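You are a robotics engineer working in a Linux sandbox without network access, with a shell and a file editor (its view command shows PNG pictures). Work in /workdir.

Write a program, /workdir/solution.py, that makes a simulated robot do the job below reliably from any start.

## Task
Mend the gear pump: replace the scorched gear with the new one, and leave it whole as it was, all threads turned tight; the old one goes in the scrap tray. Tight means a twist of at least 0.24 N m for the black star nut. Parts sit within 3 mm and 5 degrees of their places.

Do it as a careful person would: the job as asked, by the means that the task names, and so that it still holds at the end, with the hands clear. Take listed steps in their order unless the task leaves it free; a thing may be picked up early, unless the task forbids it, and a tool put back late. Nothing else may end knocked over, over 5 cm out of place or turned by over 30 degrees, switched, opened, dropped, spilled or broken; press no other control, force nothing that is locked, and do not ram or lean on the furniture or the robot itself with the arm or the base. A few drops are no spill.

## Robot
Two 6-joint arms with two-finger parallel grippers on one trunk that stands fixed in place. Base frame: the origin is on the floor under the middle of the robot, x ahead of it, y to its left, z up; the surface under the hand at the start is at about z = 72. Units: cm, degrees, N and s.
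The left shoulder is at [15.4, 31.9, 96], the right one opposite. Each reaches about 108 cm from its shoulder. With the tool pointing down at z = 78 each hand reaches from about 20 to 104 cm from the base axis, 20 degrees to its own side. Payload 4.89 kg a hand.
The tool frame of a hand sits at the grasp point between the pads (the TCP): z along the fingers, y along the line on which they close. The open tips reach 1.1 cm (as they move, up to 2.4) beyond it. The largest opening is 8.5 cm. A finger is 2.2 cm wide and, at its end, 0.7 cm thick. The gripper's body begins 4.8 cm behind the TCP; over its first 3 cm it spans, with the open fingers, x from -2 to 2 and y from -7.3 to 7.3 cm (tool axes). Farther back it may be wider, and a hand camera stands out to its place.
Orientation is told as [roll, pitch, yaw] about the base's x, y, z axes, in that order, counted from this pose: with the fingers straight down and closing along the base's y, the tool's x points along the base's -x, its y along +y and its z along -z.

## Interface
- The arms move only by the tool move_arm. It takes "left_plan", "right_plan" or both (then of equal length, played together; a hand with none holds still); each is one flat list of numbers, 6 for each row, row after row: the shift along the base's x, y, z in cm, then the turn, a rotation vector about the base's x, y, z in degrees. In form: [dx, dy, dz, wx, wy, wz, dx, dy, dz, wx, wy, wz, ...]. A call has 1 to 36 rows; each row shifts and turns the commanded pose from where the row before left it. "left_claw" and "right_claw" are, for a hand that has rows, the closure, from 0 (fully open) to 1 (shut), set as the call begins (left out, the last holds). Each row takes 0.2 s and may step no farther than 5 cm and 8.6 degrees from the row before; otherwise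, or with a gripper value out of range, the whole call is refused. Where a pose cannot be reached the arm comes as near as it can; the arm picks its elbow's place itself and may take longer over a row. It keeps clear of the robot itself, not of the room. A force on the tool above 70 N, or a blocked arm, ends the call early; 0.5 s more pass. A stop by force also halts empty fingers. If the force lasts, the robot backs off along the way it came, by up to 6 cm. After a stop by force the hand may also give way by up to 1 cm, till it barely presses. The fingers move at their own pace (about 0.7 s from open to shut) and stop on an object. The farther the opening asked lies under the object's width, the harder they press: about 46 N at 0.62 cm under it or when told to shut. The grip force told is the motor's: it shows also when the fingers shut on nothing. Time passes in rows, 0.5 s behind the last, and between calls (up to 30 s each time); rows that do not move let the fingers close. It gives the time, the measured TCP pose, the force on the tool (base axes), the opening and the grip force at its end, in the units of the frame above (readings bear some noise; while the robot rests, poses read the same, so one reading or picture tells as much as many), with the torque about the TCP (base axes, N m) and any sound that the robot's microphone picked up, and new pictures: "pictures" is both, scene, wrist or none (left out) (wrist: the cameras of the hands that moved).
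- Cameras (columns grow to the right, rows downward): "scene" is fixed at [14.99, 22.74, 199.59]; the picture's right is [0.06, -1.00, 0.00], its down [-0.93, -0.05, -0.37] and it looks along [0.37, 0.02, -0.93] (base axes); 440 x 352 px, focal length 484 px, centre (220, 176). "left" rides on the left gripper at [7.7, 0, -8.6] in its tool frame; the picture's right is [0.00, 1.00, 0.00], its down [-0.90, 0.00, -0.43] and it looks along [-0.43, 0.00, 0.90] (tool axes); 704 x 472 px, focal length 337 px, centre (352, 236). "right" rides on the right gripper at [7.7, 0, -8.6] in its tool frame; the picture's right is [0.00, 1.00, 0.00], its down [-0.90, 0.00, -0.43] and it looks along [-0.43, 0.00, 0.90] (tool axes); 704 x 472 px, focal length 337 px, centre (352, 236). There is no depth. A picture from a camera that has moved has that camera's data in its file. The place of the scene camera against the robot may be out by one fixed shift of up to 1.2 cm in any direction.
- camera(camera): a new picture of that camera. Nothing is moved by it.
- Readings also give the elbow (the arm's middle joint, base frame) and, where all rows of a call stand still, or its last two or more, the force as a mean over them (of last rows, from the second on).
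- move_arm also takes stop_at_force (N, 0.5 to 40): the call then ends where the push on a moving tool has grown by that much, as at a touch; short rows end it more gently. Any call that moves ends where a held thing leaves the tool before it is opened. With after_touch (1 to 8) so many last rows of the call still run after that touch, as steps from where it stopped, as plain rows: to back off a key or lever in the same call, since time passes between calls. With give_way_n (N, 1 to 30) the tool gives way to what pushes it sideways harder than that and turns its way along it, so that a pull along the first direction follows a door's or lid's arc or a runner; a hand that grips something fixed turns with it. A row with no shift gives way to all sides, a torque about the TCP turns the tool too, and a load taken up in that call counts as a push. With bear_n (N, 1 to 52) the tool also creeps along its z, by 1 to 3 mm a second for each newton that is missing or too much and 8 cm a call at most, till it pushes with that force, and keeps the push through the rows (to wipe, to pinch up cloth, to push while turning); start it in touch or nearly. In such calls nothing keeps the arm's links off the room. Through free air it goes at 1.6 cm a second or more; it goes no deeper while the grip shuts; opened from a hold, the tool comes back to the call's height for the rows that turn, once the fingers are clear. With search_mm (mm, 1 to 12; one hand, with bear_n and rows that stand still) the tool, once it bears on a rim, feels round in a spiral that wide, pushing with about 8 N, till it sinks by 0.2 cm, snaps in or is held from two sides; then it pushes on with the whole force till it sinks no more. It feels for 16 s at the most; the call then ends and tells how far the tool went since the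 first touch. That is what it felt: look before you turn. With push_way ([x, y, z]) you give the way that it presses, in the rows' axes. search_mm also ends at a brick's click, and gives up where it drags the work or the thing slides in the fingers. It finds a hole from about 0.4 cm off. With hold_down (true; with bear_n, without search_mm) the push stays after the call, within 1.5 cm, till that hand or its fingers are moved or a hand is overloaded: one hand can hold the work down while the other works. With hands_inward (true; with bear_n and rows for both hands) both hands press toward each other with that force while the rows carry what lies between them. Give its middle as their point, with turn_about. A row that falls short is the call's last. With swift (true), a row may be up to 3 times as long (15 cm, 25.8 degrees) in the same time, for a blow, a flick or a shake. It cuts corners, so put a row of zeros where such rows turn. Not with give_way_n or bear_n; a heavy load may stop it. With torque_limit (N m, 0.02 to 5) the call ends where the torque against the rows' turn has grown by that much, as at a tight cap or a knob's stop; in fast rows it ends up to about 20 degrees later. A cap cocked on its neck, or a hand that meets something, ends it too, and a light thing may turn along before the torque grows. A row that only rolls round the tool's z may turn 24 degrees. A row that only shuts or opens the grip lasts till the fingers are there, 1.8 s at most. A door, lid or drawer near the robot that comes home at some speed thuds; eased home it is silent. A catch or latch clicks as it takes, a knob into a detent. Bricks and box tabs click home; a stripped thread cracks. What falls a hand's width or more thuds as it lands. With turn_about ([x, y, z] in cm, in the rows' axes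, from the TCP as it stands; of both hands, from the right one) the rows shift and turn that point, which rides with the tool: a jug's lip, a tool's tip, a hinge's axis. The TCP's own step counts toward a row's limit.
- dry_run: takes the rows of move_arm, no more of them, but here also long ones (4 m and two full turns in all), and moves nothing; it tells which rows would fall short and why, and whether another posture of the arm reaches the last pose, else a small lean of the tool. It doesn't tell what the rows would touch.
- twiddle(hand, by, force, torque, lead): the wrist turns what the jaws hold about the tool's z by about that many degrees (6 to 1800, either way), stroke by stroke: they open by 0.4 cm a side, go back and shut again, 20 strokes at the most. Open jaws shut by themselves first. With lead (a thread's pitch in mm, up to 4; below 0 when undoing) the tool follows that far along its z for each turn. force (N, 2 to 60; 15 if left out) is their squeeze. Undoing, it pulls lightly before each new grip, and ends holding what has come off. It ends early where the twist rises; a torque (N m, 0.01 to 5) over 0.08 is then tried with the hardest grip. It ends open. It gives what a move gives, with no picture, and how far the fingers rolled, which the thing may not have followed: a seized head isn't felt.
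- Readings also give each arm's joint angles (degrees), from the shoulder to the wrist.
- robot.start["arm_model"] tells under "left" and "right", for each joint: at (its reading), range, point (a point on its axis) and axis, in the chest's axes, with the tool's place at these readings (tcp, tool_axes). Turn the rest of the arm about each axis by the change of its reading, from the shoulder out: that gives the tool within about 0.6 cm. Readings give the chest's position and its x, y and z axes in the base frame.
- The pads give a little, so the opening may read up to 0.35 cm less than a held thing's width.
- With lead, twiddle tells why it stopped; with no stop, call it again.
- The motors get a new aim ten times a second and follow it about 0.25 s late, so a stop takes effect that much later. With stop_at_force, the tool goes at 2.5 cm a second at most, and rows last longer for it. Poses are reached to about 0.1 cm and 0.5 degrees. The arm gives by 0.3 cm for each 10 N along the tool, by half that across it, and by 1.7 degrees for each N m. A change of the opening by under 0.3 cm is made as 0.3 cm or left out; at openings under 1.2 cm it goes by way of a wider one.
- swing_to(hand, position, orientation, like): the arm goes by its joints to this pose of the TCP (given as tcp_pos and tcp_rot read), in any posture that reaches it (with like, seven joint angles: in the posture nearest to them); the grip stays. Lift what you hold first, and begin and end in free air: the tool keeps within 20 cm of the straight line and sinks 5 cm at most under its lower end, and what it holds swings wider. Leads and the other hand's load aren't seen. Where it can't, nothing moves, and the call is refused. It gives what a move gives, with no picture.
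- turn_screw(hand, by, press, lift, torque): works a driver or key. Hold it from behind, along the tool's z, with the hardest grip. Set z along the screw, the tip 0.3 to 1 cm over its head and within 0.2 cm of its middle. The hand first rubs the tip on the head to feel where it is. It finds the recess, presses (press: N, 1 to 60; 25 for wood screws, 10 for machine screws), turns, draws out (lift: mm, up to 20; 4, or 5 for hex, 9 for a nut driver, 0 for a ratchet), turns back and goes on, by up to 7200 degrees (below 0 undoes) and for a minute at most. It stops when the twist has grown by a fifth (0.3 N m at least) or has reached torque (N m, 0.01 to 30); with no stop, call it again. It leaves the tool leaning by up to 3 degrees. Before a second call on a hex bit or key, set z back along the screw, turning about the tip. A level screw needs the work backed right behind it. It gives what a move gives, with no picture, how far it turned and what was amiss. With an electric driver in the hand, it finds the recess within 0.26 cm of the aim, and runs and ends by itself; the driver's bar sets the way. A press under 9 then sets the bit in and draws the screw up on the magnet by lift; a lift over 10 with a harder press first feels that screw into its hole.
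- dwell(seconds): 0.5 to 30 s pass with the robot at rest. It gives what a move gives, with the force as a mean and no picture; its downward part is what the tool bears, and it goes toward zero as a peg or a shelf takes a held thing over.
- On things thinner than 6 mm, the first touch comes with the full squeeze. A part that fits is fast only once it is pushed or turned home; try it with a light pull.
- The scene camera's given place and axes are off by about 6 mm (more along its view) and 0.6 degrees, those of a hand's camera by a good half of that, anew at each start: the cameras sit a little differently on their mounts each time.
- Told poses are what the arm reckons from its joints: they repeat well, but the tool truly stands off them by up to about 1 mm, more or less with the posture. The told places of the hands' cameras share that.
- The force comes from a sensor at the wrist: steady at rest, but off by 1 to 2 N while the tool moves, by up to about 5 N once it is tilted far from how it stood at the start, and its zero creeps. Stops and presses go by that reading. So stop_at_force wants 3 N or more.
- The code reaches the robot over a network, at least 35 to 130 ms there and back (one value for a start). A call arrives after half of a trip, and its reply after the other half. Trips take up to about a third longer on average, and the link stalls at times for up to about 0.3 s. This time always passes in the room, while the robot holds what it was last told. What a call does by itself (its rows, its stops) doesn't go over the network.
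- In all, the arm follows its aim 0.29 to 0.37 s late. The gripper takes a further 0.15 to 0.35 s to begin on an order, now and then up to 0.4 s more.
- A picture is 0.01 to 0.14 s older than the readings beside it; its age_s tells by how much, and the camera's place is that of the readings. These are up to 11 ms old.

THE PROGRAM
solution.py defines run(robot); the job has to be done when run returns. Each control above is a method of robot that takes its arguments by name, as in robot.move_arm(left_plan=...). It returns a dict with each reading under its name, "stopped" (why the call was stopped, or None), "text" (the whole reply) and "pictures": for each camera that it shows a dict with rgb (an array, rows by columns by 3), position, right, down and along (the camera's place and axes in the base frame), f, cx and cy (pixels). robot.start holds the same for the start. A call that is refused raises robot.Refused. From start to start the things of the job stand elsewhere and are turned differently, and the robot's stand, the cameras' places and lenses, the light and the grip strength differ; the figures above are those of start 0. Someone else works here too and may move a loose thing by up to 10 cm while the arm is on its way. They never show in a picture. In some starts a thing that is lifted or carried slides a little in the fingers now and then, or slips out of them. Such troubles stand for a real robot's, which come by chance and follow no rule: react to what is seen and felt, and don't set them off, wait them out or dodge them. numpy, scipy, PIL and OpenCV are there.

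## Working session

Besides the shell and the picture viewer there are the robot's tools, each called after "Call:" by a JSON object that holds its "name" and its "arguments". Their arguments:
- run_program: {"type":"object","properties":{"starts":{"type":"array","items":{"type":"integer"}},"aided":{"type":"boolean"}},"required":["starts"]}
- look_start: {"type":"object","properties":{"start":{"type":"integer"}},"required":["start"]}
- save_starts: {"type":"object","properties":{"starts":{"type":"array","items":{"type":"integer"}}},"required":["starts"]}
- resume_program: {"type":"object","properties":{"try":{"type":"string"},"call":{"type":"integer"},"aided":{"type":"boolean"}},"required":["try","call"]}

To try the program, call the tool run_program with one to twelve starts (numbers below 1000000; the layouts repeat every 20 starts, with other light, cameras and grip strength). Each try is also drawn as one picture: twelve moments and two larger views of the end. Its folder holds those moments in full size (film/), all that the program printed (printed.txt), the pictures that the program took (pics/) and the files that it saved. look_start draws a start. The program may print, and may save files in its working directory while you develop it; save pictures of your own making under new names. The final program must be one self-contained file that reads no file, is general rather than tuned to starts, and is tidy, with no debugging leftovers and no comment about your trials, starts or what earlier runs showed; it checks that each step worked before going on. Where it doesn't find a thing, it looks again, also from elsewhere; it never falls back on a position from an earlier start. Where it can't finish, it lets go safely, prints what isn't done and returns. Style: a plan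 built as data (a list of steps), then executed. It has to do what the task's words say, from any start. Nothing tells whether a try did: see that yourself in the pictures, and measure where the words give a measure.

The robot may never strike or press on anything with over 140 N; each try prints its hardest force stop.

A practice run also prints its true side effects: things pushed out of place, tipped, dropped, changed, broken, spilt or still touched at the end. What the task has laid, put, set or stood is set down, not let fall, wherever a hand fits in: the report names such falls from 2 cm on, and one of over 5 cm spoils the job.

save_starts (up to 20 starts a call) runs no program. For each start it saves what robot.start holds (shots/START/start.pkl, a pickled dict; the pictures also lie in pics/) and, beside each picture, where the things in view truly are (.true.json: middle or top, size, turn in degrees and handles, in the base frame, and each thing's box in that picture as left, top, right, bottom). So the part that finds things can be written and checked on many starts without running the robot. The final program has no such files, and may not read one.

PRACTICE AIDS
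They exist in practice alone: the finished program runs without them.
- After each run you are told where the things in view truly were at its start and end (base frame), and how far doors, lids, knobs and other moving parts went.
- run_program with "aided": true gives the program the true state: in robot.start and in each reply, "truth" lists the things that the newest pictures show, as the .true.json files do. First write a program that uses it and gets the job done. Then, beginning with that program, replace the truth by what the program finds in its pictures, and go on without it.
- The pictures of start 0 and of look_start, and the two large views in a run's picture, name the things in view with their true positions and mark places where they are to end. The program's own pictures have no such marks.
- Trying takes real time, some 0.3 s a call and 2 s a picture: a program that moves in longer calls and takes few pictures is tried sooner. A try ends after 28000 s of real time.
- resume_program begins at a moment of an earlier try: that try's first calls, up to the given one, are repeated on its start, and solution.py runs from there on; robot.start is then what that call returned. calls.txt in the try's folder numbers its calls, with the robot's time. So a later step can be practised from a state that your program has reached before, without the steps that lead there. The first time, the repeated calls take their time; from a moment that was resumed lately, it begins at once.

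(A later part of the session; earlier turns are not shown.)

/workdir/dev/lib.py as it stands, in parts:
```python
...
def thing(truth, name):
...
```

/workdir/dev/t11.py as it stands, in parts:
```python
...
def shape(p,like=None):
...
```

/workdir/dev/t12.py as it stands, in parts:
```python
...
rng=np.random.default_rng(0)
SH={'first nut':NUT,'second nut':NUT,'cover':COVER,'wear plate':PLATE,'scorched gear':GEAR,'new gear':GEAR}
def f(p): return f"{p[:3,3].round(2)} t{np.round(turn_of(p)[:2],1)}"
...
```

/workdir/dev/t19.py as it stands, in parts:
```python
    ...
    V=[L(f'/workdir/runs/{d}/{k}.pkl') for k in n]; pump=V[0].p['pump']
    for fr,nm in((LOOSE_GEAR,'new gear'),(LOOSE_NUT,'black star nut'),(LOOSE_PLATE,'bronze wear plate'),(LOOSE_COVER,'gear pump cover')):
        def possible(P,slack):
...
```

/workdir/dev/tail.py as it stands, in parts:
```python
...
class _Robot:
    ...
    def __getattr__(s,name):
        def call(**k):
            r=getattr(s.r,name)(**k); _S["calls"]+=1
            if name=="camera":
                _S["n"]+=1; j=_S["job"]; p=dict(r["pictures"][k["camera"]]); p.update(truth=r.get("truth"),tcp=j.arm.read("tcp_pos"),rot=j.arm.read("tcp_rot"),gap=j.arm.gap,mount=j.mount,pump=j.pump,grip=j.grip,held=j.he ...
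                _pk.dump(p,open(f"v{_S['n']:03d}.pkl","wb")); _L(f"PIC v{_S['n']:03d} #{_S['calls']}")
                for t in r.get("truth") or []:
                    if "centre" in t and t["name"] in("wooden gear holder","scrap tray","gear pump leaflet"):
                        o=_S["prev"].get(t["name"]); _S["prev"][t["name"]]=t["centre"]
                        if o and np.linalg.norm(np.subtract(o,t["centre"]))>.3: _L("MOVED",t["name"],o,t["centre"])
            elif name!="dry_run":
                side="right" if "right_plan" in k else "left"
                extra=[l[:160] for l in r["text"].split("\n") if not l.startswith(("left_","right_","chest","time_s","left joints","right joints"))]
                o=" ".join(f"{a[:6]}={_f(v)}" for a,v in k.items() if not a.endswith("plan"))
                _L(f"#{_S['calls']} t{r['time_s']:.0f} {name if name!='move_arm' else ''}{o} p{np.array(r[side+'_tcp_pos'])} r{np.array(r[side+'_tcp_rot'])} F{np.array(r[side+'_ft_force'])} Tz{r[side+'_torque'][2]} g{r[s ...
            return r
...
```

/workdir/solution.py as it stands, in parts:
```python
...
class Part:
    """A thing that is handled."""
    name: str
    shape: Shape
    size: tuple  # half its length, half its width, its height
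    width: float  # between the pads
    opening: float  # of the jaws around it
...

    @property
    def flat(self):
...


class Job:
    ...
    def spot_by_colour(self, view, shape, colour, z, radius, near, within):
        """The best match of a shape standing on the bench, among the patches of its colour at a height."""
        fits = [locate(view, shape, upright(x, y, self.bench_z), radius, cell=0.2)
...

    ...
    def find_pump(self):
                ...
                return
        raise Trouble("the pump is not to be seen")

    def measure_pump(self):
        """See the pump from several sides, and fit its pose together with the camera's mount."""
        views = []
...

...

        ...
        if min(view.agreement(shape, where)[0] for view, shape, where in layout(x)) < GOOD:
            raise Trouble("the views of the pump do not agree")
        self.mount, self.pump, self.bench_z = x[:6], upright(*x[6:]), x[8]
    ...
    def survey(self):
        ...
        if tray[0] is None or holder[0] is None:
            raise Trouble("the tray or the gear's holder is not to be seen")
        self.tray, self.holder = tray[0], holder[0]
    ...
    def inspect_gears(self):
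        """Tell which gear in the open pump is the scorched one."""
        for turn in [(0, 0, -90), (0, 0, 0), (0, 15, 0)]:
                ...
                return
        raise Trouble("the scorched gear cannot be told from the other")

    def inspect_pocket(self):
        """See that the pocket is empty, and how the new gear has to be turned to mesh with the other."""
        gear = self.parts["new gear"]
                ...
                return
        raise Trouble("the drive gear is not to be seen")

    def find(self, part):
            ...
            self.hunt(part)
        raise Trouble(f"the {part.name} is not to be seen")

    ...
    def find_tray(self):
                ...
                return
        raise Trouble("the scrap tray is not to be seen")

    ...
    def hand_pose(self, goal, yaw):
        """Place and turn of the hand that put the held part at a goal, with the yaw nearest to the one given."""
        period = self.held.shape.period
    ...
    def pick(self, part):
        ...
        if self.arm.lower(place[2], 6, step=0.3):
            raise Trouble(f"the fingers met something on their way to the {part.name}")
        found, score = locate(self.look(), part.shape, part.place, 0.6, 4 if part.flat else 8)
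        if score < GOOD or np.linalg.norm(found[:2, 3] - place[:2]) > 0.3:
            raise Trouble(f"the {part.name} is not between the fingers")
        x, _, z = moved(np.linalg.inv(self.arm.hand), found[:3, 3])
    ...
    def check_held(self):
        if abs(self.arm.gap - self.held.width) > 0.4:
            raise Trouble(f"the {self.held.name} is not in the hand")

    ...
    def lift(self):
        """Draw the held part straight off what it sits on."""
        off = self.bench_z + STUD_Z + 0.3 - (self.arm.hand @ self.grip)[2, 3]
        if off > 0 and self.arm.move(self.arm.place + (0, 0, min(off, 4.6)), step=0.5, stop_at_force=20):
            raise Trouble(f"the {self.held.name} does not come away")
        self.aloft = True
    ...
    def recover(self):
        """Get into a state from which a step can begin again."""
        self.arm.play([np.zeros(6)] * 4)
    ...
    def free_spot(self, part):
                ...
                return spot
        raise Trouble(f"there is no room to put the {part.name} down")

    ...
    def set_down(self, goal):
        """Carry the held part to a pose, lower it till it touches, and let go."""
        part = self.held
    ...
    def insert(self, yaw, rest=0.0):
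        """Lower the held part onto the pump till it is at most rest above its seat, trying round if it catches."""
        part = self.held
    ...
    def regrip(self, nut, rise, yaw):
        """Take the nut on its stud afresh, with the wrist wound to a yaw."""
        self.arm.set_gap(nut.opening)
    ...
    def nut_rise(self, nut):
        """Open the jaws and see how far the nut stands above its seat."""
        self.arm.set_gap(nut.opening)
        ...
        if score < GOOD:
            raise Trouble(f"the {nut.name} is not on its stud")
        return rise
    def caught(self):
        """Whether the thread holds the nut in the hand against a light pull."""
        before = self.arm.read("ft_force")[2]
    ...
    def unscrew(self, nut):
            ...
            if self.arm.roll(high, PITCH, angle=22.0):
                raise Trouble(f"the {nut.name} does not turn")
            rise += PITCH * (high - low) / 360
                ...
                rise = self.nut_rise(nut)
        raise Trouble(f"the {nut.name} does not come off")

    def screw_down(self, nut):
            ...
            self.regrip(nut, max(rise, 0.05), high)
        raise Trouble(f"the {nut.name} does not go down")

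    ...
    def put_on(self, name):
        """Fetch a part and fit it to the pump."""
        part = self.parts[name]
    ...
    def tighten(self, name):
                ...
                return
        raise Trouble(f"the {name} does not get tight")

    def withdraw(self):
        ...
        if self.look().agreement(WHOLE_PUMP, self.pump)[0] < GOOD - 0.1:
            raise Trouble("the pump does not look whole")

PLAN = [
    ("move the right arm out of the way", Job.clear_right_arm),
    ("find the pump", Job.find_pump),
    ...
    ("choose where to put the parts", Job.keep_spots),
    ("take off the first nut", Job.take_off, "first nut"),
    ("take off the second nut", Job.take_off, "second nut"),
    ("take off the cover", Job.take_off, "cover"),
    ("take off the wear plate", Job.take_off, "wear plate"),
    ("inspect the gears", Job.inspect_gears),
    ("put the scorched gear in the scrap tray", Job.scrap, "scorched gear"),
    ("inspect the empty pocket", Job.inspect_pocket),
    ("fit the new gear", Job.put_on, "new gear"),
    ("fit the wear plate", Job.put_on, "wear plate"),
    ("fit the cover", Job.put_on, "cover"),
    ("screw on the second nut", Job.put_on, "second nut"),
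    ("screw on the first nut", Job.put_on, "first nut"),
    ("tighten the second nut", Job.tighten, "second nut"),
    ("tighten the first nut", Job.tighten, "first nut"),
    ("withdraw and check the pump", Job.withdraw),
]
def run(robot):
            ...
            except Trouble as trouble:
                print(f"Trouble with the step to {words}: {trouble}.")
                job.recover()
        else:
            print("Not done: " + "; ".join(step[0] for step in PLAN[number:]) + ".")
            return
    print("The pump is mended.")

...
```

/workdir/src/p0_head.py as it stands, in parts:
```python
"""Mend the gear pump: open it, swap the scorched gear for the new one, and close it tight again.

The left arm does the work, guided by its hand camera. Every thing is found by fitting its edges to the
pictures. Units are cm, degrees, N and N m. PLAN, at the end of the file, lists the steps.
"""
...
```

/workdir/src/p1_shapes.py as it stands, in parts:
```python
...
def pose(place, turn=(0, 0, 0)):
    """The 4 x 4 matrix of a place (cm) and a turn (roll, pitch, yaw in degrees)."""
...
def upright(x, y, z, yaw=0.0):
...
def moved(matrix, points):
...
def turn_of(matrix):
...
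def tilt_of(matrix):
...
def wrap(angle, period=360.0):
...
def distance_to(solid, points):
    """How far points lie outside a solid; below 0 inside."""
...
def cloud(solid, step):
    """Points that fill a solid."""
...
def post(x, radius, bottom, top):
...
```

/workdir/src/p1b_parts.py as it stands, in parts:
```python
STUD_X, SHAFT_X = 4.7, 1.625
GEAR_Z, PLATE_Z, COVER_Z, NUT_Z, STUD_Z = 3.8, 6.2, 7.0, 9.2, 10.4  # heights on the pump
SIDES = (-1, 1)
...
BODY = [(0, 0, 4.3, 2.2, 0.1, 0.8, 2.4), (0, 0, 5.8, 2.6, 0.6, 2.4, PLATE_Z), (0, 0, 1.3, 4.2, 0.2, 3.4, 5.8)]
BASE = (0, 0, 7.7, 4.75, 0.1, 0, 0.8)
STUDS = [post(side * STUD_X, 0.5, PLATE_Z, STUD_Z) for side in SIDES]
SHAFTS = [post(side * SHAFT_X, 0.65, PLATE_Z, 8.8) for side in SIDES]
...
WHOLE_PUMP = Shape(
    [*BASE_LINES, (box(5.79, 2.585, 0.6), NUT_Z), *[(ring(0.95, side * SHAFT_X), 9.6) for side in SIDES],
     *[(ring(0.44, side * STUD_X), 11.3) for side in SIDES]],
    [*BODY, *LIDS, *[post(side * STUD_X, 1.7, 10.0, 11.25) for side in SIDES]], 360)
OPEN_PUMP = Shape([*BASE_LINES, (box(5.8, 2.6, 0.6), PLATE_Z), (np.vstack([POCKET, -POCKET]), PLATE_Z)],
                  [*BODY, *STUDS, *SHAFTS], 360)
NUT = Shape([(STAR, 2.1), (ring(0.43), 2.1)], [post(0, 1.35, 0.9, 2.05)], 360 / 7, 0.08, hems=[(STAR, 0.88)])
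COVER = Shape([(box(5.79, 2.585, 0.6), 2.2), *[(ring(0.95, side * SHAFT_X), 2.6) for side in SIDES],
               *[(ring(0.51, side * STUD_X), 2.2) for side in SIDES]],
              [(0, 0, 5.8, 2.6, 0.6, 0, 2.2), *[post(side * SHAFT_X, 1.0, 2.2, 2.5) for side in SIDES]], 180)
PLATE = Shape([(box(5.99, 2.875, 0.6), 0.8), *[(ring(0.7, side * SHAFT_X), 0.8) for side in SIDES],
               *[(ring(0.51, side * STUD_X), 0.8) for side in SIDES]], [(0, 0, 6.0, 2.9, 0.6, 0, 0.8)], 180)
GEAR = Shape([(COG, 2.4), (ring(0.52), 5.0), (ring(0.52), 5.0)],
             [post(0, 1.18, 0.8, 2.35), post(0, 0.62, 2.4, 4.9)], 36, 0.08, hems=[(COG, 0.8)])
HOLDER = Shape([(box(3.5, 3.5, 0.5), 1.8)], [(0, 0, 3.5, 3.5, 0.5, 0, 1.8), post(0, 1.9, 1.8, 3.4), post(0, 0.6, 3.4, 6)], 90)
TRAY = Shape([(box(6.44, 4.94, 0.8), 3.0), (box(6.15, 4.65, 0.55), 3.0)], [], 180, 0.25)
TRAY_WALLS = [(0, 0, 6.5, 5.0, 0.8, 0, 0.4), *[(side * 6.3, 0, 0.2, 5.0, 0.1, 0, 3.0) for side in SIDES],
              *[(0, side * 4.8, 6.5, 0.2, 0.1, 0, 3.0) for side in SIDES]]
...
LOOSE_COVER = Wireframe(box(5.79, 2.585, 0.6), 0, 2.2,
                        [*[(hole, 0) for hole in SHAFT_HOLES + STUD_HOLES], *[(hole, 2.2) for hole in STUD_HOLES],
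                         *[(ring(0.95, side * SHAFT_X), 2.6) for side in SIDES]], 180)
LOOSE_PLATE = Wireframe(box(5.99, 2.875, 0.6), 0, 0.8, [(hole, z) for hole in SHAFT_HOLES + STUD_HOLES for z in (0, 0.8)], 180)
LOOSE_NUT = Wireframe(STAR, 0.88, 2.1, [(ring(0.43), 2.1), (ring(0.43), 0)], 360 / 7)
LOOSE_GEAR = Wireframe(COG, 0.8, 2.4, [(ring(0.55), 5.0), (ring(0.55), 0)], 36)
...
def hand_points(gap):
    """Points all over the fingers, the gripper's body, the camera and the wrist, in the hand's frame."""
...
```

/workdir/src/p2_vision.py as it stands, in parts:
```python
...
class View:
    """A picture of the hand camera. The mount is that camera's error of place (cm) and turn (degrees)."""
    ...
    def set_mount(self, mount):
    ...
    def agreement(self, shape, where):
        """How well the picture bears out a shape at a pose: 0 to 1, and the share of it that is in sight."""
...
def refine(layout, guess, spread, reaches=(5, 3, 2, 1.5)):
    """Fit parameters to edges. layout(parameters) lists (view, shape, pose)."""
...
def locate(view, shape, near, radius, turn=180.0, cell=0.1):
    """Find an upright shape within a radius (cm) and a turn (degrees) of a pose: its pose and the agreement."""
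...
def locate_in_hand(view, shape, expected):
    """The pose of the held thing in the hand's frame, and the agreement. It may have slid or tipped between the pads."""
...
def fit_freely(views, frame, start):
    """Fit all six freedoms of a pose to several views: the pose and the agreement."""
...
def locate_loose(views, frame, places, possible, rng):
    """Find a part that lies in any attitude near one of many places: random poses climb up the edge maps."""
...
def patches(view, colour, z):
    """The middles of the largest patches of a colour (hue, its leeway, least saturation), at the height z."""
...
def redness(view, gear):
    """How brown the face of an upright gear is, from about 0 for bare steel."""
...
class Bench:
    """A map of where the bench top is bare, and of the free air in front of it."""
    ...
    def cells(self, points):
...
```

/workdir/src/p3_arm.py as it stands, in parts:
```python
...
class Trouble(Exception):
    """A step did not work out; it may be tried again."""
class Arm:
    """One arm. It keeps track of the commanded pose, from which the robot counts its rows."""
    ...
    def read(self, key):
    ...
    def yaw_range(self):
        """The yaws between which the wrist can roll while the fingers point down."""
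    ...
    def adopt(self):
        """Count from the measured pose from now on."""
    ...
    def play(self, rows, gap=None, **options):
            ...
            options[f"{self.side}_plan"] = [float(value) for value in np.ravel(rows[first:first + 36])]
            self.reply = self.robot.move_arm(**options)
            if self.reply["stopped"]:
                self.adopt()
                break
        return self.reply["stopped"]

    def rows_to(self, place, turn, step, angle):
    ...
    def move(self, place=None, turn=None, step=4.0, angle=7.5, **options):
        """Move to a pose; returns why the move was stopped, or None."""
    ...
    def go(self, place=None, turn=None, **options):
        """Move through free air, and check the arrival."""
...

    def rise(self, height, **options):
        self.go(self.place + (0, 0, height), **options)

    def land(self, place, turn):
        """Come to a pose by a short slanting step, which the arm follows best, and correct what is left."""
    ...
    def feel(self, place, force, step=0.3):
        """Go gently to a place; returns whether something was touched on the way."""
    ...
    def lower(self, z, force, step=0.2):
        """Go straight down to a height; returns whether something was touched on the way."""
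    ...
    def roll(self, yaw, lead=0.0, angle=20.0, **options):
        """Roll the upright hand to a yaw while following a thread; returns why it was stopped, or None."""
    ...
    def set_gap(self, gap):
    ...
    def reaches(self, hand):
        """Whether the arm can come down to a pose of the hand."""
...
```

```bash
cd /workdir && cat > src/p4_job.py <<'E'
# ---------------------------------------------------------------- the job

BENCH_Z = 72.0  # about; the pictures of the pump give the exact height
GOOD = 0.5  # agreement from which a large thing counts as seen
BLUE, RED, WOOD = (215, 22, 0.28), (0, 14, 0.4), (30, 16, 0.16)
IN_HOLDER, IN_TRAY = upright(0, 0, 1.0), upright(0, 0, 0.4)
PITCH = 0.125  # of the studs' thread
SEATED_TWIST, TIGHT_TWIST, PROOF_TWIST = 0.25, 0.5, 0.34
REST = (30, -62, 106)  # of the right hand
LOOKOUTS = [(38, 22, 112), (38, 2, 112), (38, 42, 112), (52, 22, 112), (30, 12, 108)]
CALIBRATION_VIEWS = [((0, 0, 20), (0, 0, 0)), ((0, 3, 16), (0, 25, 0)), ((0, -2, 16), (0, -15, 0)),
                     ((0, 0, 16), (0, 0, 90)), ((0, 0, 16), (0, 0, -90))]
SURVEY_VIEWS = [((-4, 14, 34), (0, 15, 0)), ((-4, -14, 34), (0, 15, 0)), ((2, 0, 36), (0, 25, 0))]
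GEAR_VIEWS = [(0, 0, -90), (0, 0, 0), (0, 15, 0)]
PROBES = [(0, 0), (0, 0), *[(r * np.cos(a), r * np.sin(a)) for r, count in ((0.11, 6), (0.22, 10))
                            for a in np.linspace(0, 2 * np.pi, count, endpoint=False)]]


@dataclass
class Part:
    """A thing that is handled."""
    name: str
    shape: Shape
    frame: Wireframe
    size: tuple  # half its length, half its width, its height
    width: float  # between the pads
    opening: float  # of the jaws around it
    waist: float  # height of the middle of the faces that the pads hold
    grasp: float  # height of the TCP
    seat: np.ndarray = None  # its pose on the pump
    entry: float = 0.0  # height above the seat at which it first meets the pump
    place: np.ndarray = None  # its pose when last seen; None while that is unknown
    spot: np.ndarray = None  # the pose that is kept free for it on the bench

    @property
    def flat(self):
        return self.shape.period == 180

    @property
    def good(self):
        """The agreement from which it counts as seen."""
        return 0.55 if self.flat else 0.42

    @property
    def solid(self):
        return (0, 0, *self.size[:2], 0.6, 0, self.size[2])

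    @property
    def level(self):
        return tilt_of(self.place) < 0.2


@dataclass
class Grasp:
    """A way to take a part. Only from a plain one can it be fitted; after any other it is put down first."""
    hand: np.ndarray
    opening: float
    width: float
    plain: bool = False
    rest: np.ndarray = None  # how the part is put down, counted from its spot
    yaw: float = 0.0  # of the hand as it does so


def all_parts():
    nut = (NUT, LOOSE_NUT, (1.7, 1.7, 2.1), 3.25, 4.6, 1.5, 3.2)
    gear = (GEAR, LOOSE_GEAR, (1.9, 1.9, 5.0), 1.2, 3.5, 3.7, 5.2)
    cover = (COVER, LOOSE_COVER, (5.8, 2.6, 2.6), 5.2, 7.4, 1.1, 2.6)
    plate = (PLATE, LOOSE_PLATE, (6.0, 2.9, 0.8), 5.8, 7.4, 0.4, 2.15)
    return {part.name: part for part in (
        Part("wear plate", *plate, upright(0, 0, PLATE_Z), STUD_Z - PLATE_Z),
        Part("cover", *cover, upright(0, 0, COVER_Z), STUD_Z - COVER_Z),
        Part("first nut", *nut, upright(-STUD_X, 0, NUT_Z), 1.3),
        Part("second nut", *nut, upright(STUD_X, 0, NUT_Z), 1.3),
        Part("scorched gear", *gear),
        Part("new gear", *gear, entry=PLATE_Z - GEAR_Z))}


class Scene:
    """What is known of the bench and the things on it, and where that leaves room for the hand."""

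    def __init__(self, arm):
        self.arm = arm
        self.parts = all_parts()
        self.bench_z = BENCH_Z
        self.pump = self.tray = self.holder = self.bench = None
        self.strangers = []  # poses at which something unseen was met

    def obstacles(self, but=None, spots=False):
        """Pose and solid of every known thing but one part, and on request of the spots that are kept free."""
        things = [(self.pump, [BASE, *BODY, *STUDS, *SHAFTS]), (self.tray, TRAY_WALLS), (self.holder, HOLDER.solids[:1])]
        for part in self.parts.values():
            if part is not but:
                things += [(part.place, [part.solid]), (part.spot if spots else None, [part.solid])]
        things += [(where, [post(0, 4, 0, 3)]) for where in self.strangers if spots]
        return [(where, solid) for where, solids in things if where is not None for solid in solids]

    def clearance(self, part, points, spots=False):
        """How far each point is from the nearest known thing but this part."""
        return np.min([distance_to(solid, moved(np.linalg.inv(where), points))
                       for where, solid in self.obstacles(part, spots)], axis=0)

    def highest(self, but):
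        return max(moved(where, cloud(solid, 99))[:, 2].max() for where, solid in self.obstacles(but))

    def over_unknown(self, points):
        """Whether any of these points stands over something other than bare bench or a known thing."""
        doubtful = points[~self.bench.open[self.bench.cells(points)]] * (1, 1, 0) + (0, 0, self.bench_z + 0.4)
        return bool((self.clearance(None, doubtful) > 4).any())

    def could_lie(self, part, poses, slack):
        """Which of many poses keep a part out of the bench and of the solid things. It may be threaded on posts."""
        rim = part.frame.points[part.frame.rim][::10]
        points = (rim @ poses[:, :3, :3].transpose(0, 2, 1) + poses[:, None, :3, 3]).reshape(-1, 3)
        apart = np.minimum(self.clearance(part, points), points[:, 2] - self.bench_z).reshape(len(poses), len(rim))
        return apart.min(axis=1) > -slack

    def levelled(self, part, found):
        """A fitted pose, made exact if the part stands level on the bench or on its seat."""
        if part.shape is PLATE and found[2, 2] < 0:
            found = found @ pose((0, 0, part.size[2]), (180, 0, 0))
        for height in [0] if part.seat is None else [0, part.seat[2, 3]]:
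            if tilt_of(found) < (3 if part.flat else 8) and abs(found[2, 3] - self.bench_z - height) < 0.28:
                return upright(*found[:2, 3], self.bench_z + height, turn_of(found)[2])
        return found

    def on_pump(self, part):
        x, y, z = moved(np.linalg.inv(self.pump) @ part.place, (0, 0, part.waist))
        return abs(x) < 7 and abs(y) < 4 and z > 5

    def off_seat(self, part):
        """How far an upright part is beside its seat, and how far above it."""
        shift = part.place[:3, 3] - moved(self.pump, part.seat[:3, 3])
        return (np.linalg.norm(shift[:2]) if part.level else np.inf), shift[2]

    def on_stud(self, part):
        return part.shape is NUT and self.off_seat(part)[0] < 0.4

    def seated(self, part):
        beside, above = self.off_seat(part)
        return beside < 0.25 and abs(above) < 0.2

    def in_tray(self, part):
        x, y, z = moved(np.linalg.inv(self.tray) @ part.place, (0, 0, part.size[2] / 2))
        return abs(x) < 5.5 and abs(y) < 4 and z < 3.5

    # ---- room for the hand

    def usual_yaw(self, part):
        return 0.0 if part.shape is NUT else wrap(turn_of(self.pump)[2] + 90, 180) - 90

    def is_free(self, part, spot):
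        """Whether a pose on the bench is bare, leaves room for the hand, and is within the arm's reach."""
        ground = moved(spot, cloud((0, 0, part.size[0] + 1.5, part.opening / 2 + 1.5, 0, 0.3, 0.3), 0.7))
        if not self.bench.bare[self.bench.cells(ground)].all() or self.clearance(part, ground, True).min() < 0.8:
            return False
        hand = spot @ upright(0, 0, part.grasp)
        points = moved(hand, hand_points(part.opening))
        return self.clearance(part, points, True).min() > 1 and not self.over_unknown(points) and self.arm.reaches(hand)

    def keep_spot(self, part):
        """See to it that a part has a free spot: near the pump, and well back from the bench's front edge."""
        if part.spot is not None and self.is_free(part, part.spot):
            return
        shifts = product(range(-30, 31, 2), range(-34, 35, 2))
        for x, y in sorted(shifts, key=lambda shift: np.hypot(*shift) + 1.5 * part.flat * max(0, -4 - shift[0])):
            part.spot = upright(self.pump[0, 3] + x, self.pump[1, 3] + y, self.bench_z, self.usual_yaw(part))
            if self.is_free(part, part.spot):
                return
        part.spot = None
        raise Trouble(f"there is no room to put the {part.name} down")

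    def has_room(self, part, hand, grasp):
        """Whether the hand can come to a pose along its own axis and shut there, touching nothing else."""
        low, high = self.arm.yaw_range
        if tilt_of(hand) > 56 or not low + 10 < turn_of(hand)[2] < high - 10:
            return False
        stages = [(grasp.width, 0), (grasp.opening, 0), (grasp.opening, 2), (grasp.opening, 4)]
        points = moved(hand, np.vstack([hand_points(gap) + (0, 0, back) for gap, back in stages]))
        return points[:, 2].min() > self.bench_z and self.clearance(part, points).min() > 0.1

    def plain_grasp(self, part):
        """The grasp from straight above at the middle of a level part."""
        yaw = usual = self.usual_yaw(part)
        if part.flat:
            yaw += wrap(turn_of(part.place)[2] - usual, 180)
            yaw += 180 * (yaw < self.arm.yaw_range[0] + 10)
        return Grasp(upright(*moved(part.place, (0, 0, part.grasp)), yaw), part.opening, part.width, True, np.eye(4), usual)

    def is_handy(self, part):
        """Whether a part lies so that it can be taken with the plain grasp."""
        grasp = self.plain_grasp(part)
        return part.level and (not part.flat or self.has_room(part, grasp.hand, grasp))

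    def other_grasps(self, part):
        """The ways to take a part that lies askew or hemmed in, the firmest first."""
        lying, width, waist, height = part.place, part.width, part.waist, part.size[2]
        if not part.flat:
            lying = lying @ upright(0, 0, 0, np.degrees(np.arctan2(lying[2, 1], lying[2, 0])))
        across, ranked = lying[:3, 1], []
        if abs(across[2]) > 0.75:
            across, width, waist = lying[:3, 2], height, height / 2
        for y in (across, -across):
            z = np.array([0, 0, 1]) - y[2] * y
            z, base = z / np.linalg.norm(z), np.eye(4)
            base[:3, :3] = np.column_stack([np.cross(y, z), y, z])
            square = wrap(-np.degrees(np.arctan2(lying[:3, 0] @ z, lying[:3, 0] @ base[:3, 0])), 90)
            for lean, along, shallow, play in product((square, 0, 20, -20, 35, -35, 45, -45, 54, -54),
                                                      (0, 1.5, -1.5, 3, -3, 4.5, -4.5) if part.flat else (0,),
                                                      (0, 0.3, 0.5), (1.8, 0.9)):
                hand = base @ pose((0, 0, 0), (0, lean, 0))
                hand[:3, 3] = moved(lying, (along, 0, waist)) + (part.grasp - waist + shallow * height) * hand[:3, 2]
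                grasp = Grasp(hand, width + play, width)
                points = moved(hand, hand_points(grasp.opening))
                own = moved(np.linalg.inv(lying), points)
                if min(distance_to(solid, own).min() for solid in part.shape.solids) > 0.1 and self.has_room(part, hand, grasp):
                    cost = (abs(along) / 2 + abs(lean - square) / 20 + abs(lean) / 45 + 5 * shallow - play / 2
                            + abs(turn_of(hand)[2] - self.usual_yaw(part)) / 180 + 2 * self.over_unknown(points))
                    ranked.append((cost, grasp))
        return [grasp for _, grasp in sorted(ranked, key=lambda entry: entry[0])]

    def choose_grasp(self, part):
        """The plain grasp, or else one that lets the part be put upright on its spot, or at least nearer to upright."""
        if self.is_handy(part):
            return self.plain_grasp(part)
        self.keep_spot(part)
        half, _, height = part.size
        spins = [upright(0, 0, 0, spin) for spin in range(0, 360, 90)]
        standing = spins[::2] if part.flat else spins
        on_end = [spin @ pose((-side * height / 2, 0, half), (0, 90 * side, 0)) for spin in spins for side in SIDES]
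        overturned = [spin @ pose((0, 0, height), (180, 0, 0)) for spin in standing]
        grasps = self.other_grasps(part)
        for rests, grasp in product((standing, on_end, overturned), grasps):
            hands = [(rest, part.spot @ rest @ np.linalg.inv(part.place) @ grasp.hand) for rest in rests]
            for rest, hand in sorted(hands, key=lambda pair: abs(turn_of(pair[1])[2] - turn_of(grasp.hand)[2])):
                if (self.has_room(part, upright(0, 0, 0.3) @ hand, grasp)
                        and not self.over_unknown(moved(hand, hand_points(grasp.opening)))
                        and self.arm.reaches(hand) and self.arm.reaches(grasp.hand)):
                    grasp.rest, grasp.yaw = rest, turn_of(hand)[2]
                    return grasp
        raise Trouble(f"the fingers cannot get at the {part.name}")


class Job(Scene):
    """The looking and handling that the steps are made of, and the steps themselves."""

    def __init__(self, robot):
        super().__init__(Arm(robot, "left"))
        self.robot = robot
        self.rng = np.random.default_rng(0)
        self.mount = np.zeros(6)
        self.held = self.grasp = self.grip = None  # the part in the hand, how it was taken, and its pose in the hand
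        self.aloft = False  # whether the hand alone bears that part

    # ---- looking

    def look(self):
        picture = self.robot.camera(camera="left")["pictures"]["left"]
        view = View(picture, self.mount, self.arm.hand, self.arm.gap)
        if self.bench is not None:
            view.screens.append((BODY, self.pump))
        return view

    def spot_by_colour(self, view, shape, colour, z, radius, near, within):
        """The best match of a shape standing on the bench, among the patches of its colour at a height."""
        fits = [locate(view, shape, upright(x, y, self.bench_z), radius, cell=0.2)
                for x, y, _ in patches(view, colour, self.bench_z + z) if np.hypot(x - near[0], y - near[1]) < within]
        return max(fits, key=lambda fit: fit[1], default=(None, 0.0))

    def find_pump(self):
        for place in LOOKOUTS:
            self.arm.go(place, (0, 10, 0), gap=Arm.WIDEST)
            pump, score = self.spot_by_colour(self.look(), WHOLE_PUMP, BLUE, 0.8, 7, (0, 0), 110)
            if score > GOOD:
                self.pump = pump
                return
        raise Trouble("the pump is not to be seen")

    def measure_pump(self):
        """See the pump from several sides, and fit its pose together with the camera's mount."""
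        self.find_pump()
        views = []
        for shift, turn in CALIBRATION_VIEWS:
            self.arm.go(moved(self.pump, shift), turn)
            views.append(self.look())
            if len(views) == 1:
                self.pump, _ = locate(views[0], WHOLE_PUMP, self.pump, 2.5, 10)

        def layout(x):
            for view in views:
                view.set_mount(x[:6])
            return [(view, WHOLE_PUMP, upright(*x[6:])) for view in views]

        x = refine(layout, [0] * 6 + [*self.pump[:3, 3], turn_of(self.pump)[2]],
                   [0.3] * 3 + [0.35] * 3 + [1, 1, 1, 3], (16, 12, 8, 6, 4, 3, 2, 1.5, 1.5))
        if min(view.agreement(shape, where)[0] for view, shape, where in layout(x)) < GOOD:
            raise Trouble("the views of the pump do not agree")
        self.mount, self.pump, self.bench_z = x[:6], upright(*x[6:]), x[8]
        for part in self.parts.values():
            if part.seat is not None:
                part.place = self.pump @ part.seat

    def survey(self):
        """Look over the bench, from other places each time, and note where the tray and the holder stand."""
        views, tray, holder = [], (self.tray, GOOD), (self.holder, 0.78)
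        middle, stray = self.pump[:3, 3], self.rng.uniform((0, -3, -4), (3, 3, 0))
        for shift, turn in SURVEY_VIEWS:
            self.travel(middle + shift + stray, turn, gap=Arm.WIDEST)
            views.append(self.look())
            tray = max(tray, self.spot_by_colour(views[-1], TRAY, RED, 2.0, 4, middle, 40), key=lambda fit: fit[1])
            holder = max(holder, self.spot_by_colour(views[-1], HOLDER, WOOD, 1.8, 3, middle, 40), key=lambda fit: fit[1])
        self.tray, self.holder = tray[0], holder[0]
        return views

    def map_bench(self):
        """Map the bare bench, and choose a spot on it for each part that has to come off."""
        self.bench = Bench(self.pump[:3, 3], self.survey())
        if self.tray is None or self.holder is None:
            raise Trouble("the tray or the gear's holder is not to be seen")
        self.parts["new gear"].place = self.holder @ IN_HOLDER
        for part in self.parts.values():
            if part.seat is not None:
                self.keep_spot(part)

    def find_tray(self):
        for shift, pitch in [((2, 0, 27), 5), ((2, 0, 30), 22), ((-4, -8, 30), 15)]:
            self.travel(self.tray[:3, 3] + shift, (0, pitch, 0))
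            tray, score = self.spot_by_colour(self.look(), TRAY, RED, 2.0, 4, self.tray[:3, 3], 20)
            if score > GOOD:
                self.tray = tray
                return
        raise Trouble("the scrap tray is not to be seen")

    def inspect_gears(self):
        """Tell which gear in the open pump is the scorched one."""
        for turn in GEAR_VIEWS:
            self.travel(moved(self.pump, (0, 0, 16)), turn)
            view = self.look()
            seats = [upright(side * SHAFT_X, 0, GEAR_Z) for side in SIDES]
            fits = [locate(view, GEAR, self.pump @ seat, 0.3) for seat in seats]
            brown = [redness(view, where) for where, _ in fits]
            if min(score for _, score in fits) > self.parts["scorched gear"].good and abs(brown[0] - brown[1]) > 0.06:
                scorched = int(np.argmax(brown))
                self.parts["scorched gear"].place = fits[scorched][0]
                self.parts["new gear"].seat = seats[scorched]
                return
        raise Trouble("the scorched gear cannot be told from the other")

    def inspect_pocket(self):
        """See that the pocket is empty, and how the new gear has to be turned to mesh with the other."""
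        gear = self.parts["new gear"]
        x = gear.seat[0, 3]
        for turn in GEAR_VIEWS:
            self.travel(moved(self.pump, (0, 0, 16)), turn)
            view = self.look()
            other, score = locate(view, GEAR, self.pump @ upright(-x, 0, GEAR_Z), 0.3)
            if score > GOOD and view.agreement(OPEN_PUMP, self.pump)[0] > GOOD:
                gear.seat = upright(x, 0, GEAR_Z, GEAR.period / 2 - turn_of(np.linalg.inv(self.pump) @ other)[2])
                return
        raise Trouble("the drive gear is not to be seen")

    def see_nut(self, nut):
        """Note how high a nut stands on its stud; returns whether it is there."""
        view, seat, rise = self.look(), self.pump @ nut.seat, 0.4
        eye = view.camera[:3, 3]
        for radius in (1.0, 0.3):
            found, score = locate(view, NUT, seat @ upright(0, 0, rise), radius)
            ray = moved(found, (0, 0, 2.1)) - eye
            rise = eye[2] + ray[2] * ((seat[:2, 3] - eye[:2]) @ ray[:2]) / (ray[:2] @ ray[:2]) - 2.1 - seat[2, 3]
        if score > nut.good:
            nut.place = upright(*moved(seat, (0, 0, rise)), turn_of(found)[2])
        return score > nut.good

    def look_down_on(self, part):
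        """Hover over a level part with open jaws and note where exactly it is; returns whether it is there."""
        hand = self.plain_grasp(part).hand
        self.travel(hand[:3, 3] + (0, 0, 6), turn_of(hand), gap=part.opening)
        if self.on_stud(part):
            return self.see_nut(part)
        found, score = locate(self.look(), part.shape, part.place, 2.0, 15 if part.flat else 180)
        if score > part.good + 0.07:
            part.place = found
        return score > part.good + 0.07

    def look_round(self, part):
        """See a part from three sides and note how it lies; returns whether it is there."""
        views, above = [], moved(part.place, (0, 0, part.waist)) + (0, 0, 15)
        for yaw in (0, 80, -90):
            self.travel(above, (0, 0, yaw), gap=Arm.WIDEST)
            views.append(self.look())
        found, score = fit_freely(views, part.frame, fit_freely(views, part.frame, part.place)[0])
        if score > part.good - 0.05:
            part.place = self.levelled(part, found)
        return score > part.good - 0.05

    def see(self, part):
        return part.place is not None and ((part.level and self.look_down_on(part)) or self.look_round(part))

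    def find(self, part):
        """See where exactly a part is. If it has been moved or has fallen, search the bench for it."""
        if self.see(part):
            return
        last, count = part.place, 200000
        views = self.survey()
        places = self.pump[:3, 3] + self.rng.uniform((-21, -32, 0), (21, 36, 1), (count, 3))
        places[:, 2] = self.bench_z + self.rng.choice([0, 0, 2.5, STUD_Z], count) * self.rng.random(count)
        places = places[~self.bench.bare[self.bench.cells(places)] | Bench(self.pump[:3, 3], views).covers(places)]
        found, score = locate_loose(views, part.frame, places, lambda *poses: self.could_lie(part, *poses), self.rng)
        guesses = [self.holder @ IN_HOLDER] if part.name == "new gear" else []
        for guess in guesses + ([self.levelled(part, found)] if score > part.good - 0.15 else []):
            part.place = guess
            if self.see(part):
                return
        part.place = last
        raise Trouble(f"the {part.name} is not to be seen")

    # ---- handling

    def travel(self, place, turn, gap=None):
        """Go to a pose by way of a height at which hand and load clear everything, and come down with care."""
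        arm, load = self.arm, hand_points(Arm.WIDEST if gap is None and not self.held else gap or self.grasp.width)
        if self.held:
            load = np.vstack([load, moved(self.grip, cloud(self.held.solid, 99))])
        hang = -min(moved(pose((0, 0, 0), either), load)[:, 2].min() for either in (arm.turn, turn))
        clear = self.highest(self.held) + (0.8 + hang if self.held else 2.5 + max(hang, 2.4))
        if np.linalg.norm(arm.place[:2] - place[:2]) > 0.5 or np.abs(turn - arm.turn).max() > 5:
            if arm.place[2] < clear:
                arm.go((*arm.place[:2], clear), step=3.0)
            arm.go((*place[:2], max(clear, place[2])), turn, step=4.8, gap=gap)
        if place[2] < min(clear, arm.place[2]) - 0.1:
            arm.go(place, turn, step=0.5, gap=gap, stop_at_force=12)
        elif gap is not None or np.linalg.norm(arm.place - place) > 0.05:
            arm.go(place, turn, gap=gap)

    def hand_pose(self, goal, yaw):
        """Place and turn of the hand that put the held part at a goal, with the yaw nearest to the one given."""
        period = self.held.shape.period
        spin = wrap(yaw - turn_of(goal @ np.linalg.inv(self.grip))[2]) if self.grasp.plain else 0
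        if self.held.shape is not NUT:
            spin = period * round(spin / period)
        hand = goal @ upright(0, 0, 0, spin) @ np.linalg.inv(self.grip)
        turn = turn_of(hand)
        turn[2] = yaw + wrap(turn[2] - yaw)
        return hand[:3, 3], turn

    def pick(self, part):
        """Shut the jaws on a part that has just been seen."""
        grasp = self.choose_grasp(part)
        place, turn, grip = grasp.hand[:3, 3], turn_of(grasp.hand), np.linalg.inv(grasp.hand) @ part.place
        self.travel(moved(grasp.hand, (0, 0, 5)), turn, gap=grasp.opening)
        if self.arm.feel(place, 6, step=0.4):
            raise Trouble(f"the fingers met something on their way to the {part.name}")
        if grasp.plain:
            found, score = locate(self.look(), part.shape, part.place, 0.6, 4 if part.flat else 8)
            if score < part.good or np.linalg.norm(found[:2, 3] - place[:2]) > 0.35:
                raise Trouble(f"the {part.name} is not between the fingers")
            x, _, z = moved(np.linalg.inv(self.arm.hand), found[:3, 3])
            grip = upright(x, 0, z, 0 if part.flat else turn_of(found)[2] - turn[2])
        self.held, self.grasp, self.grip = part, grasp, grip
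        self.arm.set_gap(0)
        self.check_held()

    def holds(self):
        return abs(self.arm.gap - self.grasp.width) < 0.5

    def check_held(self):
        if not self.holds():
            raise Trouble(f"the {self.held.name} is not in the hand")

    def see_grip(self):
        """Note how the part sits in the hand now; returns whether that could be seen."""
        self.check_held()
        grip, score = locate_in_hand(self.look(), self.held.shape if self.grasp.plain else self.held.frame, self.grip)
        if score > self.held.good - 0.07:
            self.grip = grip
        return score > self.held.good - 0.07

    def lift(self):
        """Draw the held part straight off what it sits on."""
        height = self.bench_z + STUD_Z + 0.3 - (self.arm.hand @ self.grip)[2, 3] if self.on_pump(self.held) else 2.0
        if self.arm.feel(self.arm.place + (0, 0, np.clip(height, 0.5, 4.6)), 20, step=0.5):
            raise Trouble(f"the {self.held.name} does not come away")
        self.aloft = True
        self.check_held()

    def release(self):
        """Open the jaws and draw the hand back along its axis."""
        self.held, self.aloft = None, False
        self.arm.set_gap(self.grasp.opening)
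        self.arm.go(moved(pose(self.arm.place, self.arm.turn), (0, 0, 6)), step=1.5)

    def set_down(self, goal):
        """Carry the held part to a pose, lower it till it touches, and let go."""
        part = self.held
        place, turn = self.hand_pose(goal, self.grasp.yaw)
        self.travel(place + (0, 0, 3), turn)
        self.see_grip()
        place, turn = self.hand_pose(goal, turn[2])
        self.arm.go(place + (0, 0, 3), turn, step=0.5, stop_at_force=12)
        if not (self.arm.lower(place[2] + 0.8, 5, step=0.5) or self.arm.lower(place[2] - 1.5, 4, step=0.15)):
            raise Trouble(f"the {part.name} meets nothing to rest on")
        self.check_held()
        if self.arm.place[2] > place[2] + 0.7 and self.see_grip():
            now, meant = (moved(where, cloud(part.solid, 99))[:, 2].min() for where in (self.arm.hand @ self.grip, goal))
            if now > meant + 0.7:
                self.strangers.append(upright(*goal[:2, 3], self.bench_z))
                raise Trouble(f"something lies where the {part.name} was to go")
        part.place = goal
        self.release()

    def insert(self, yaw, rest=0.0):
        """Lower the held part onto the pump till it is at most rest above its seat, trying round if it catches."""
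        part = self.held
        seat = self.pump @ part.seat
        place, turn = self.hand_pose(seat, yaw)
        self.travel(place + (0, 0, part.entry + 0.8), turn)
        for x, y in PROBES:
            if not self.see_grip():
                break
            place, turn = self.hand_pose(upright(x, y, 0) @ seat, turn[2])
            self.arm.land(place + (0, 0, part.entry + 0.5), turn)
            self.arm.lower(place[2] + rest - 0.45, 5)
            self.check_held()
            if self.arm.read("tcp_pos")[2] - place[2] < rest + 0.2:
                part.place, self.aloft = seat @ upright(0, 0, rest), False
                return
            self.arm.go((*self.arm.place[:2], place[2] + part.entry + 0.5), step=0.5)
        self.grasp.plain, self.grasp.rest = False, upright(0, 0, 0, turn_of(self.grip)[2])
        raise Trouble(f"the {part.name} needs a fresh grip")

    def recover(self):
        """Get into a state from which a step can begin again."""
        self.arm.play([np.zeros(6)] * 4)
        if self.held and not (self.aloft and self.holds()):
            if self.aloft:
                self.held.place = None
            self.held, self.aloft = None, False
            self.arm.set_gap(self.grasp.opening)
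        if self.arm.place[2] < self.bench_z + 20:
            self.arm.move(moved(pose(self.arm.place, self.arm.turn), (0, 0, 4)), step=1.0)
            if not self.held:
                self.arm.move((*self.arm.place[:2], self.bench_z + 24), step=3.0)

    def let_go(self):
        """Leave whatever is still in the hand resting on something, and draw back."""
        if self.held:
            try:
                self.keep_spot(self.held)
                self.set_down(self.held.spot @ self.grasp.rest)
            except Trouble:
                self.arm.lower(self.bench_z + 2, 5, step=0.5)
                self.aloft = False
        self.recover()

    # ---- the nuts

    def regrip(self, nut, rise, yaw):
        """Take the nut on its stud afresh, with the wrist wound to a yaw."""
        self.arm.set_gap(nut.opening)
        self.arm.roll(yaw, angle=22.0)
        self.arm.go(moved(self.pump @ nut.seat, (0, 0, nut.grasp + rise)), (0, 0, yaw))
        self.arm.set_gap(0)
        self.check_held()

    def nut_rise(self, nut):
        """Open the jaws and see how far the nut stands above its seat."""
        self.arm.set_gap(nut.opening)
        if not self.see_nut(nut):
            raise Trouble(f"the {nut.name} is not on its stud")
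        return self.off_seat(nut)[1]

    def caught(self):
        """Whether the thread holds the nut in the hand against a light pull."""
        before = self.arm.read("ft_force")[2]
        self.arm.move(self.arm.place + (0, 0, 0.3), step=0.15)
        if min(before, 0) - self.arm.read("ft_force")[2] < 3 and self.arm.read("ft_force")[2] > -4:
            return False
        self.arm.move(self.arm.place - (0, 0, 0.3), step=0.15)
        return True

    def unscrew(self, nut):
        low, high = self.arm.yaw_range
        rise = self.off_seat(nut)[1]
        for stroke in range(14):
            self.regrip(nut, rise, low)
            if self.arm.roll(high, PITCH, angle=22.0):
                raise Trouble(f"the {nut.name} does not turn")
            rise += PITCH * (high - low) / 360
            if rise > 0.6 and not self.caught():
                if self.arm.feel(self.arm.place + (0, 0, 1.2), 12, step=0.4):
                    raise Trouble(f"the {nut.name} is still on its thread")
                self.grip[:3, :3], self.grip[:2, 3] = np.eye(3), 0
                self.arm.roll(0)
                return
            if stroke % 2:
                rise = self.nut_rise(nut)
        raise Trouble(f"the {nut.name} does not come off")

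    def screw_down(self, nut):
        low, high = self.arm.yaw_range
        rise = self.off_seat(nut)[1]
        for _ in range(14):
            if rise > 0.6:
                self.arm.move(self.arm.place - (0, 0, 0.1))
            stopped = self.arm.roll(low, PITCH, angle=20.0 if rise > 0.25 else 10.0, torque_limit=SEATED_TWIST)
            rise = self.nut_rise(nut)
            if stopped and rise < 0.2:
                return
            self.regrip(nut, max(rise, 0.05), high)
        raise Trouble(f"the {nut.name} does not go down")

    # ---- the steps

    def clear_right_arm(self):
        right = Arm(self.robot, "right")
        right.go((*right.place[:2], max(right.place[2], REST[2])))
        right.go(REST, (0, 0, 0))

    def take_off(self, name):
        """Take a part off the pump and leave it lying handy on the bench."""
        part = self.parts[name]
        for _ in range(6):
            if not self.held:
                self.find(part)
                if self.is_handy(part) and not self.on_pump(part):
                    return
            self.keep_spot(part)
            if not self.held:
                self.pick(part)
                if self.on_stud(part):
                    self.unscrew(part)
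                self.lift()
            self.set_down(part.spot @ self.grasp.rest)
        raise Trouble(f"the {name} does not come to lie on the bench")

    def scrap(self, name):
        part = self.parts[name]
        for _ in range(4):
            if not self.held:
                self.find(part)
                if self.in_tray(part):
                    return
                self.pick(part)
                self.lift()
            if self.grasp.plain:
                self.find_tray()
            self.set_down(self.tray @ IN_TRAY if self.grasp.plain else part.spot @ self.grasp.rest)
        raise Trouble(f"the {name} does not get into the tray")

    def put_on(self, name):
        """Fetch a part and fit it to the pump."""
        part = self.parts[name]
        for _ in range(7):
            if not self.held:
                self.find(part)
                if self.seated(part):
                    return
                self.pick(part)
                if not self.on_stud(part):
                    self.lift()
            if not self.grasp.plain:
                self.keep_spot(part)
                self.set_down(part.spot @ self.grasp.rest)
                continue
            if part.shape is not NUT:
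                self.insert(self.usual_yaw(part))
            else:
                if self.aloft:
                    self.travel(moved(self.pump @ part.seat, (0, 0, part.grasp + 3.1)), (0, 0, 0))
                    self.arm.roll(self.arm.yaw_range[1])
                    self.insert(self.arm.turn[2], rest=0.8)
                self.screw_down(part)
            self.release()
        raise Trouble(f"the {name} does not come to sit in its place")

    def tighten(self, name):
        """Turn a nut till it resists firmly, and prove with a fresh grip that it holds the twist."""
        nut = self.parts[name]
        self.put_on(name)
        self.pick(nut)
        for _ in range(8):
            self.regrip(nut, 0, 70)
            self.arm.roll(-38, angle=3.0, torque_limit=TIGHT_TWIST)
            self.regrip(nut, 0, 70)
            if self.arm.roll(34, angle=2.0, torque_limit=PROOF_TWIST) and abs(self.nut_rise(nut)) < 0.2:
                self.release()
                return
        raise Trouble(f"the {name} does not get tight")

    def withdraw(self):
        self.travel(self.pump[:3, 3] + (-3, 0, 24), (0, 0, 0), gap=Arm.WIDEST)
        if self.look().agreement(WHOLE_PUMP, self.pump)[0] < GOOD - 0.05:
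            raise Trouble("the pump does not look whole")


PLAN = [
    ("move the right arm out of the way", Job.clear_right_arm),
    ("find and measure the pump", Job.measure_pump),
    ("map the bench", Job.map_bench),
    ("take off the first nut", Job.take_off, "first nut"),
    ("take off the second nut", Job.take_off, "second nut"),
    ("take off the cover", Job.take_off, "cover"),
    ("take off the wear plate", Job.take_off, "wear plate"),
    ("inspect the gears", Job.inspect_gears),
    ("put the scorched gear in the scrap tray", Job.scrap, "scorched gear"),
    ("inspect the empty pocket", Job.inspect_pocket),
    ("fit the new gear", Job.put_on, "new gear"),
    ("fit the wear plate", Job.put_on, "wear plate"),
    ("fit the cover", Job.put_on, "cover"),
    ("screw on the second nut", Job.put_on, "second nut"),
    ("screw on the first nut", Job.put_on, "first nut"),
    ("tighten the second nut", Job.tighten, "second nut"),
    ("tighten the first nut", Job.tighten, "first nut"),
    ("withdraw and check the pump", Job.withdraw),
]


def run(robot):
    job = Job(robot)
    for number, (words, action, *arguments) in enumerate(PLAN):
        for _ in range(6):
            try:
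                action(job, *arguments)
                break
            except Trouble as trouble:
                print(f"Trouble with the step to {words}: {trouble}.")
                job.recover()
        else:
            job.let_go()
            print("Not done: " + "; ".join(step[0] for step in PLAN[number:]) + ".")
            return
    print("The pump is mended.")
E
python - <<'E'
s=open('/workdir/src/p2_vision.py').read()
s=s.rstrip('\n')+'''

    def covers(self, points):
        """Which points lie under something other than bare bench."""
        return ~self.bare[self.cells(points)]


'''
open('/workdir/src/p2_vision.py','w').write(s)
s=open('/workdir/src/p3_arm.py').read()
s=s.replace('''            self.reply = self.robot.move_arm(**options)
''','''            try:
                self.reply = self.robot.move_arm(**options)
            except self.robot.Refused as refusal:
                self.adopt()
                raise Trouble(f"a move was refused ({refusal})") from refusal
''')
a=s.index('    def rise(self'); b=s.index('    def land(self')
s=s[:a]+s[b:]
open('/workdir/src/p3_arm.py','w').write(s)
E
```

```text
(no output)
```

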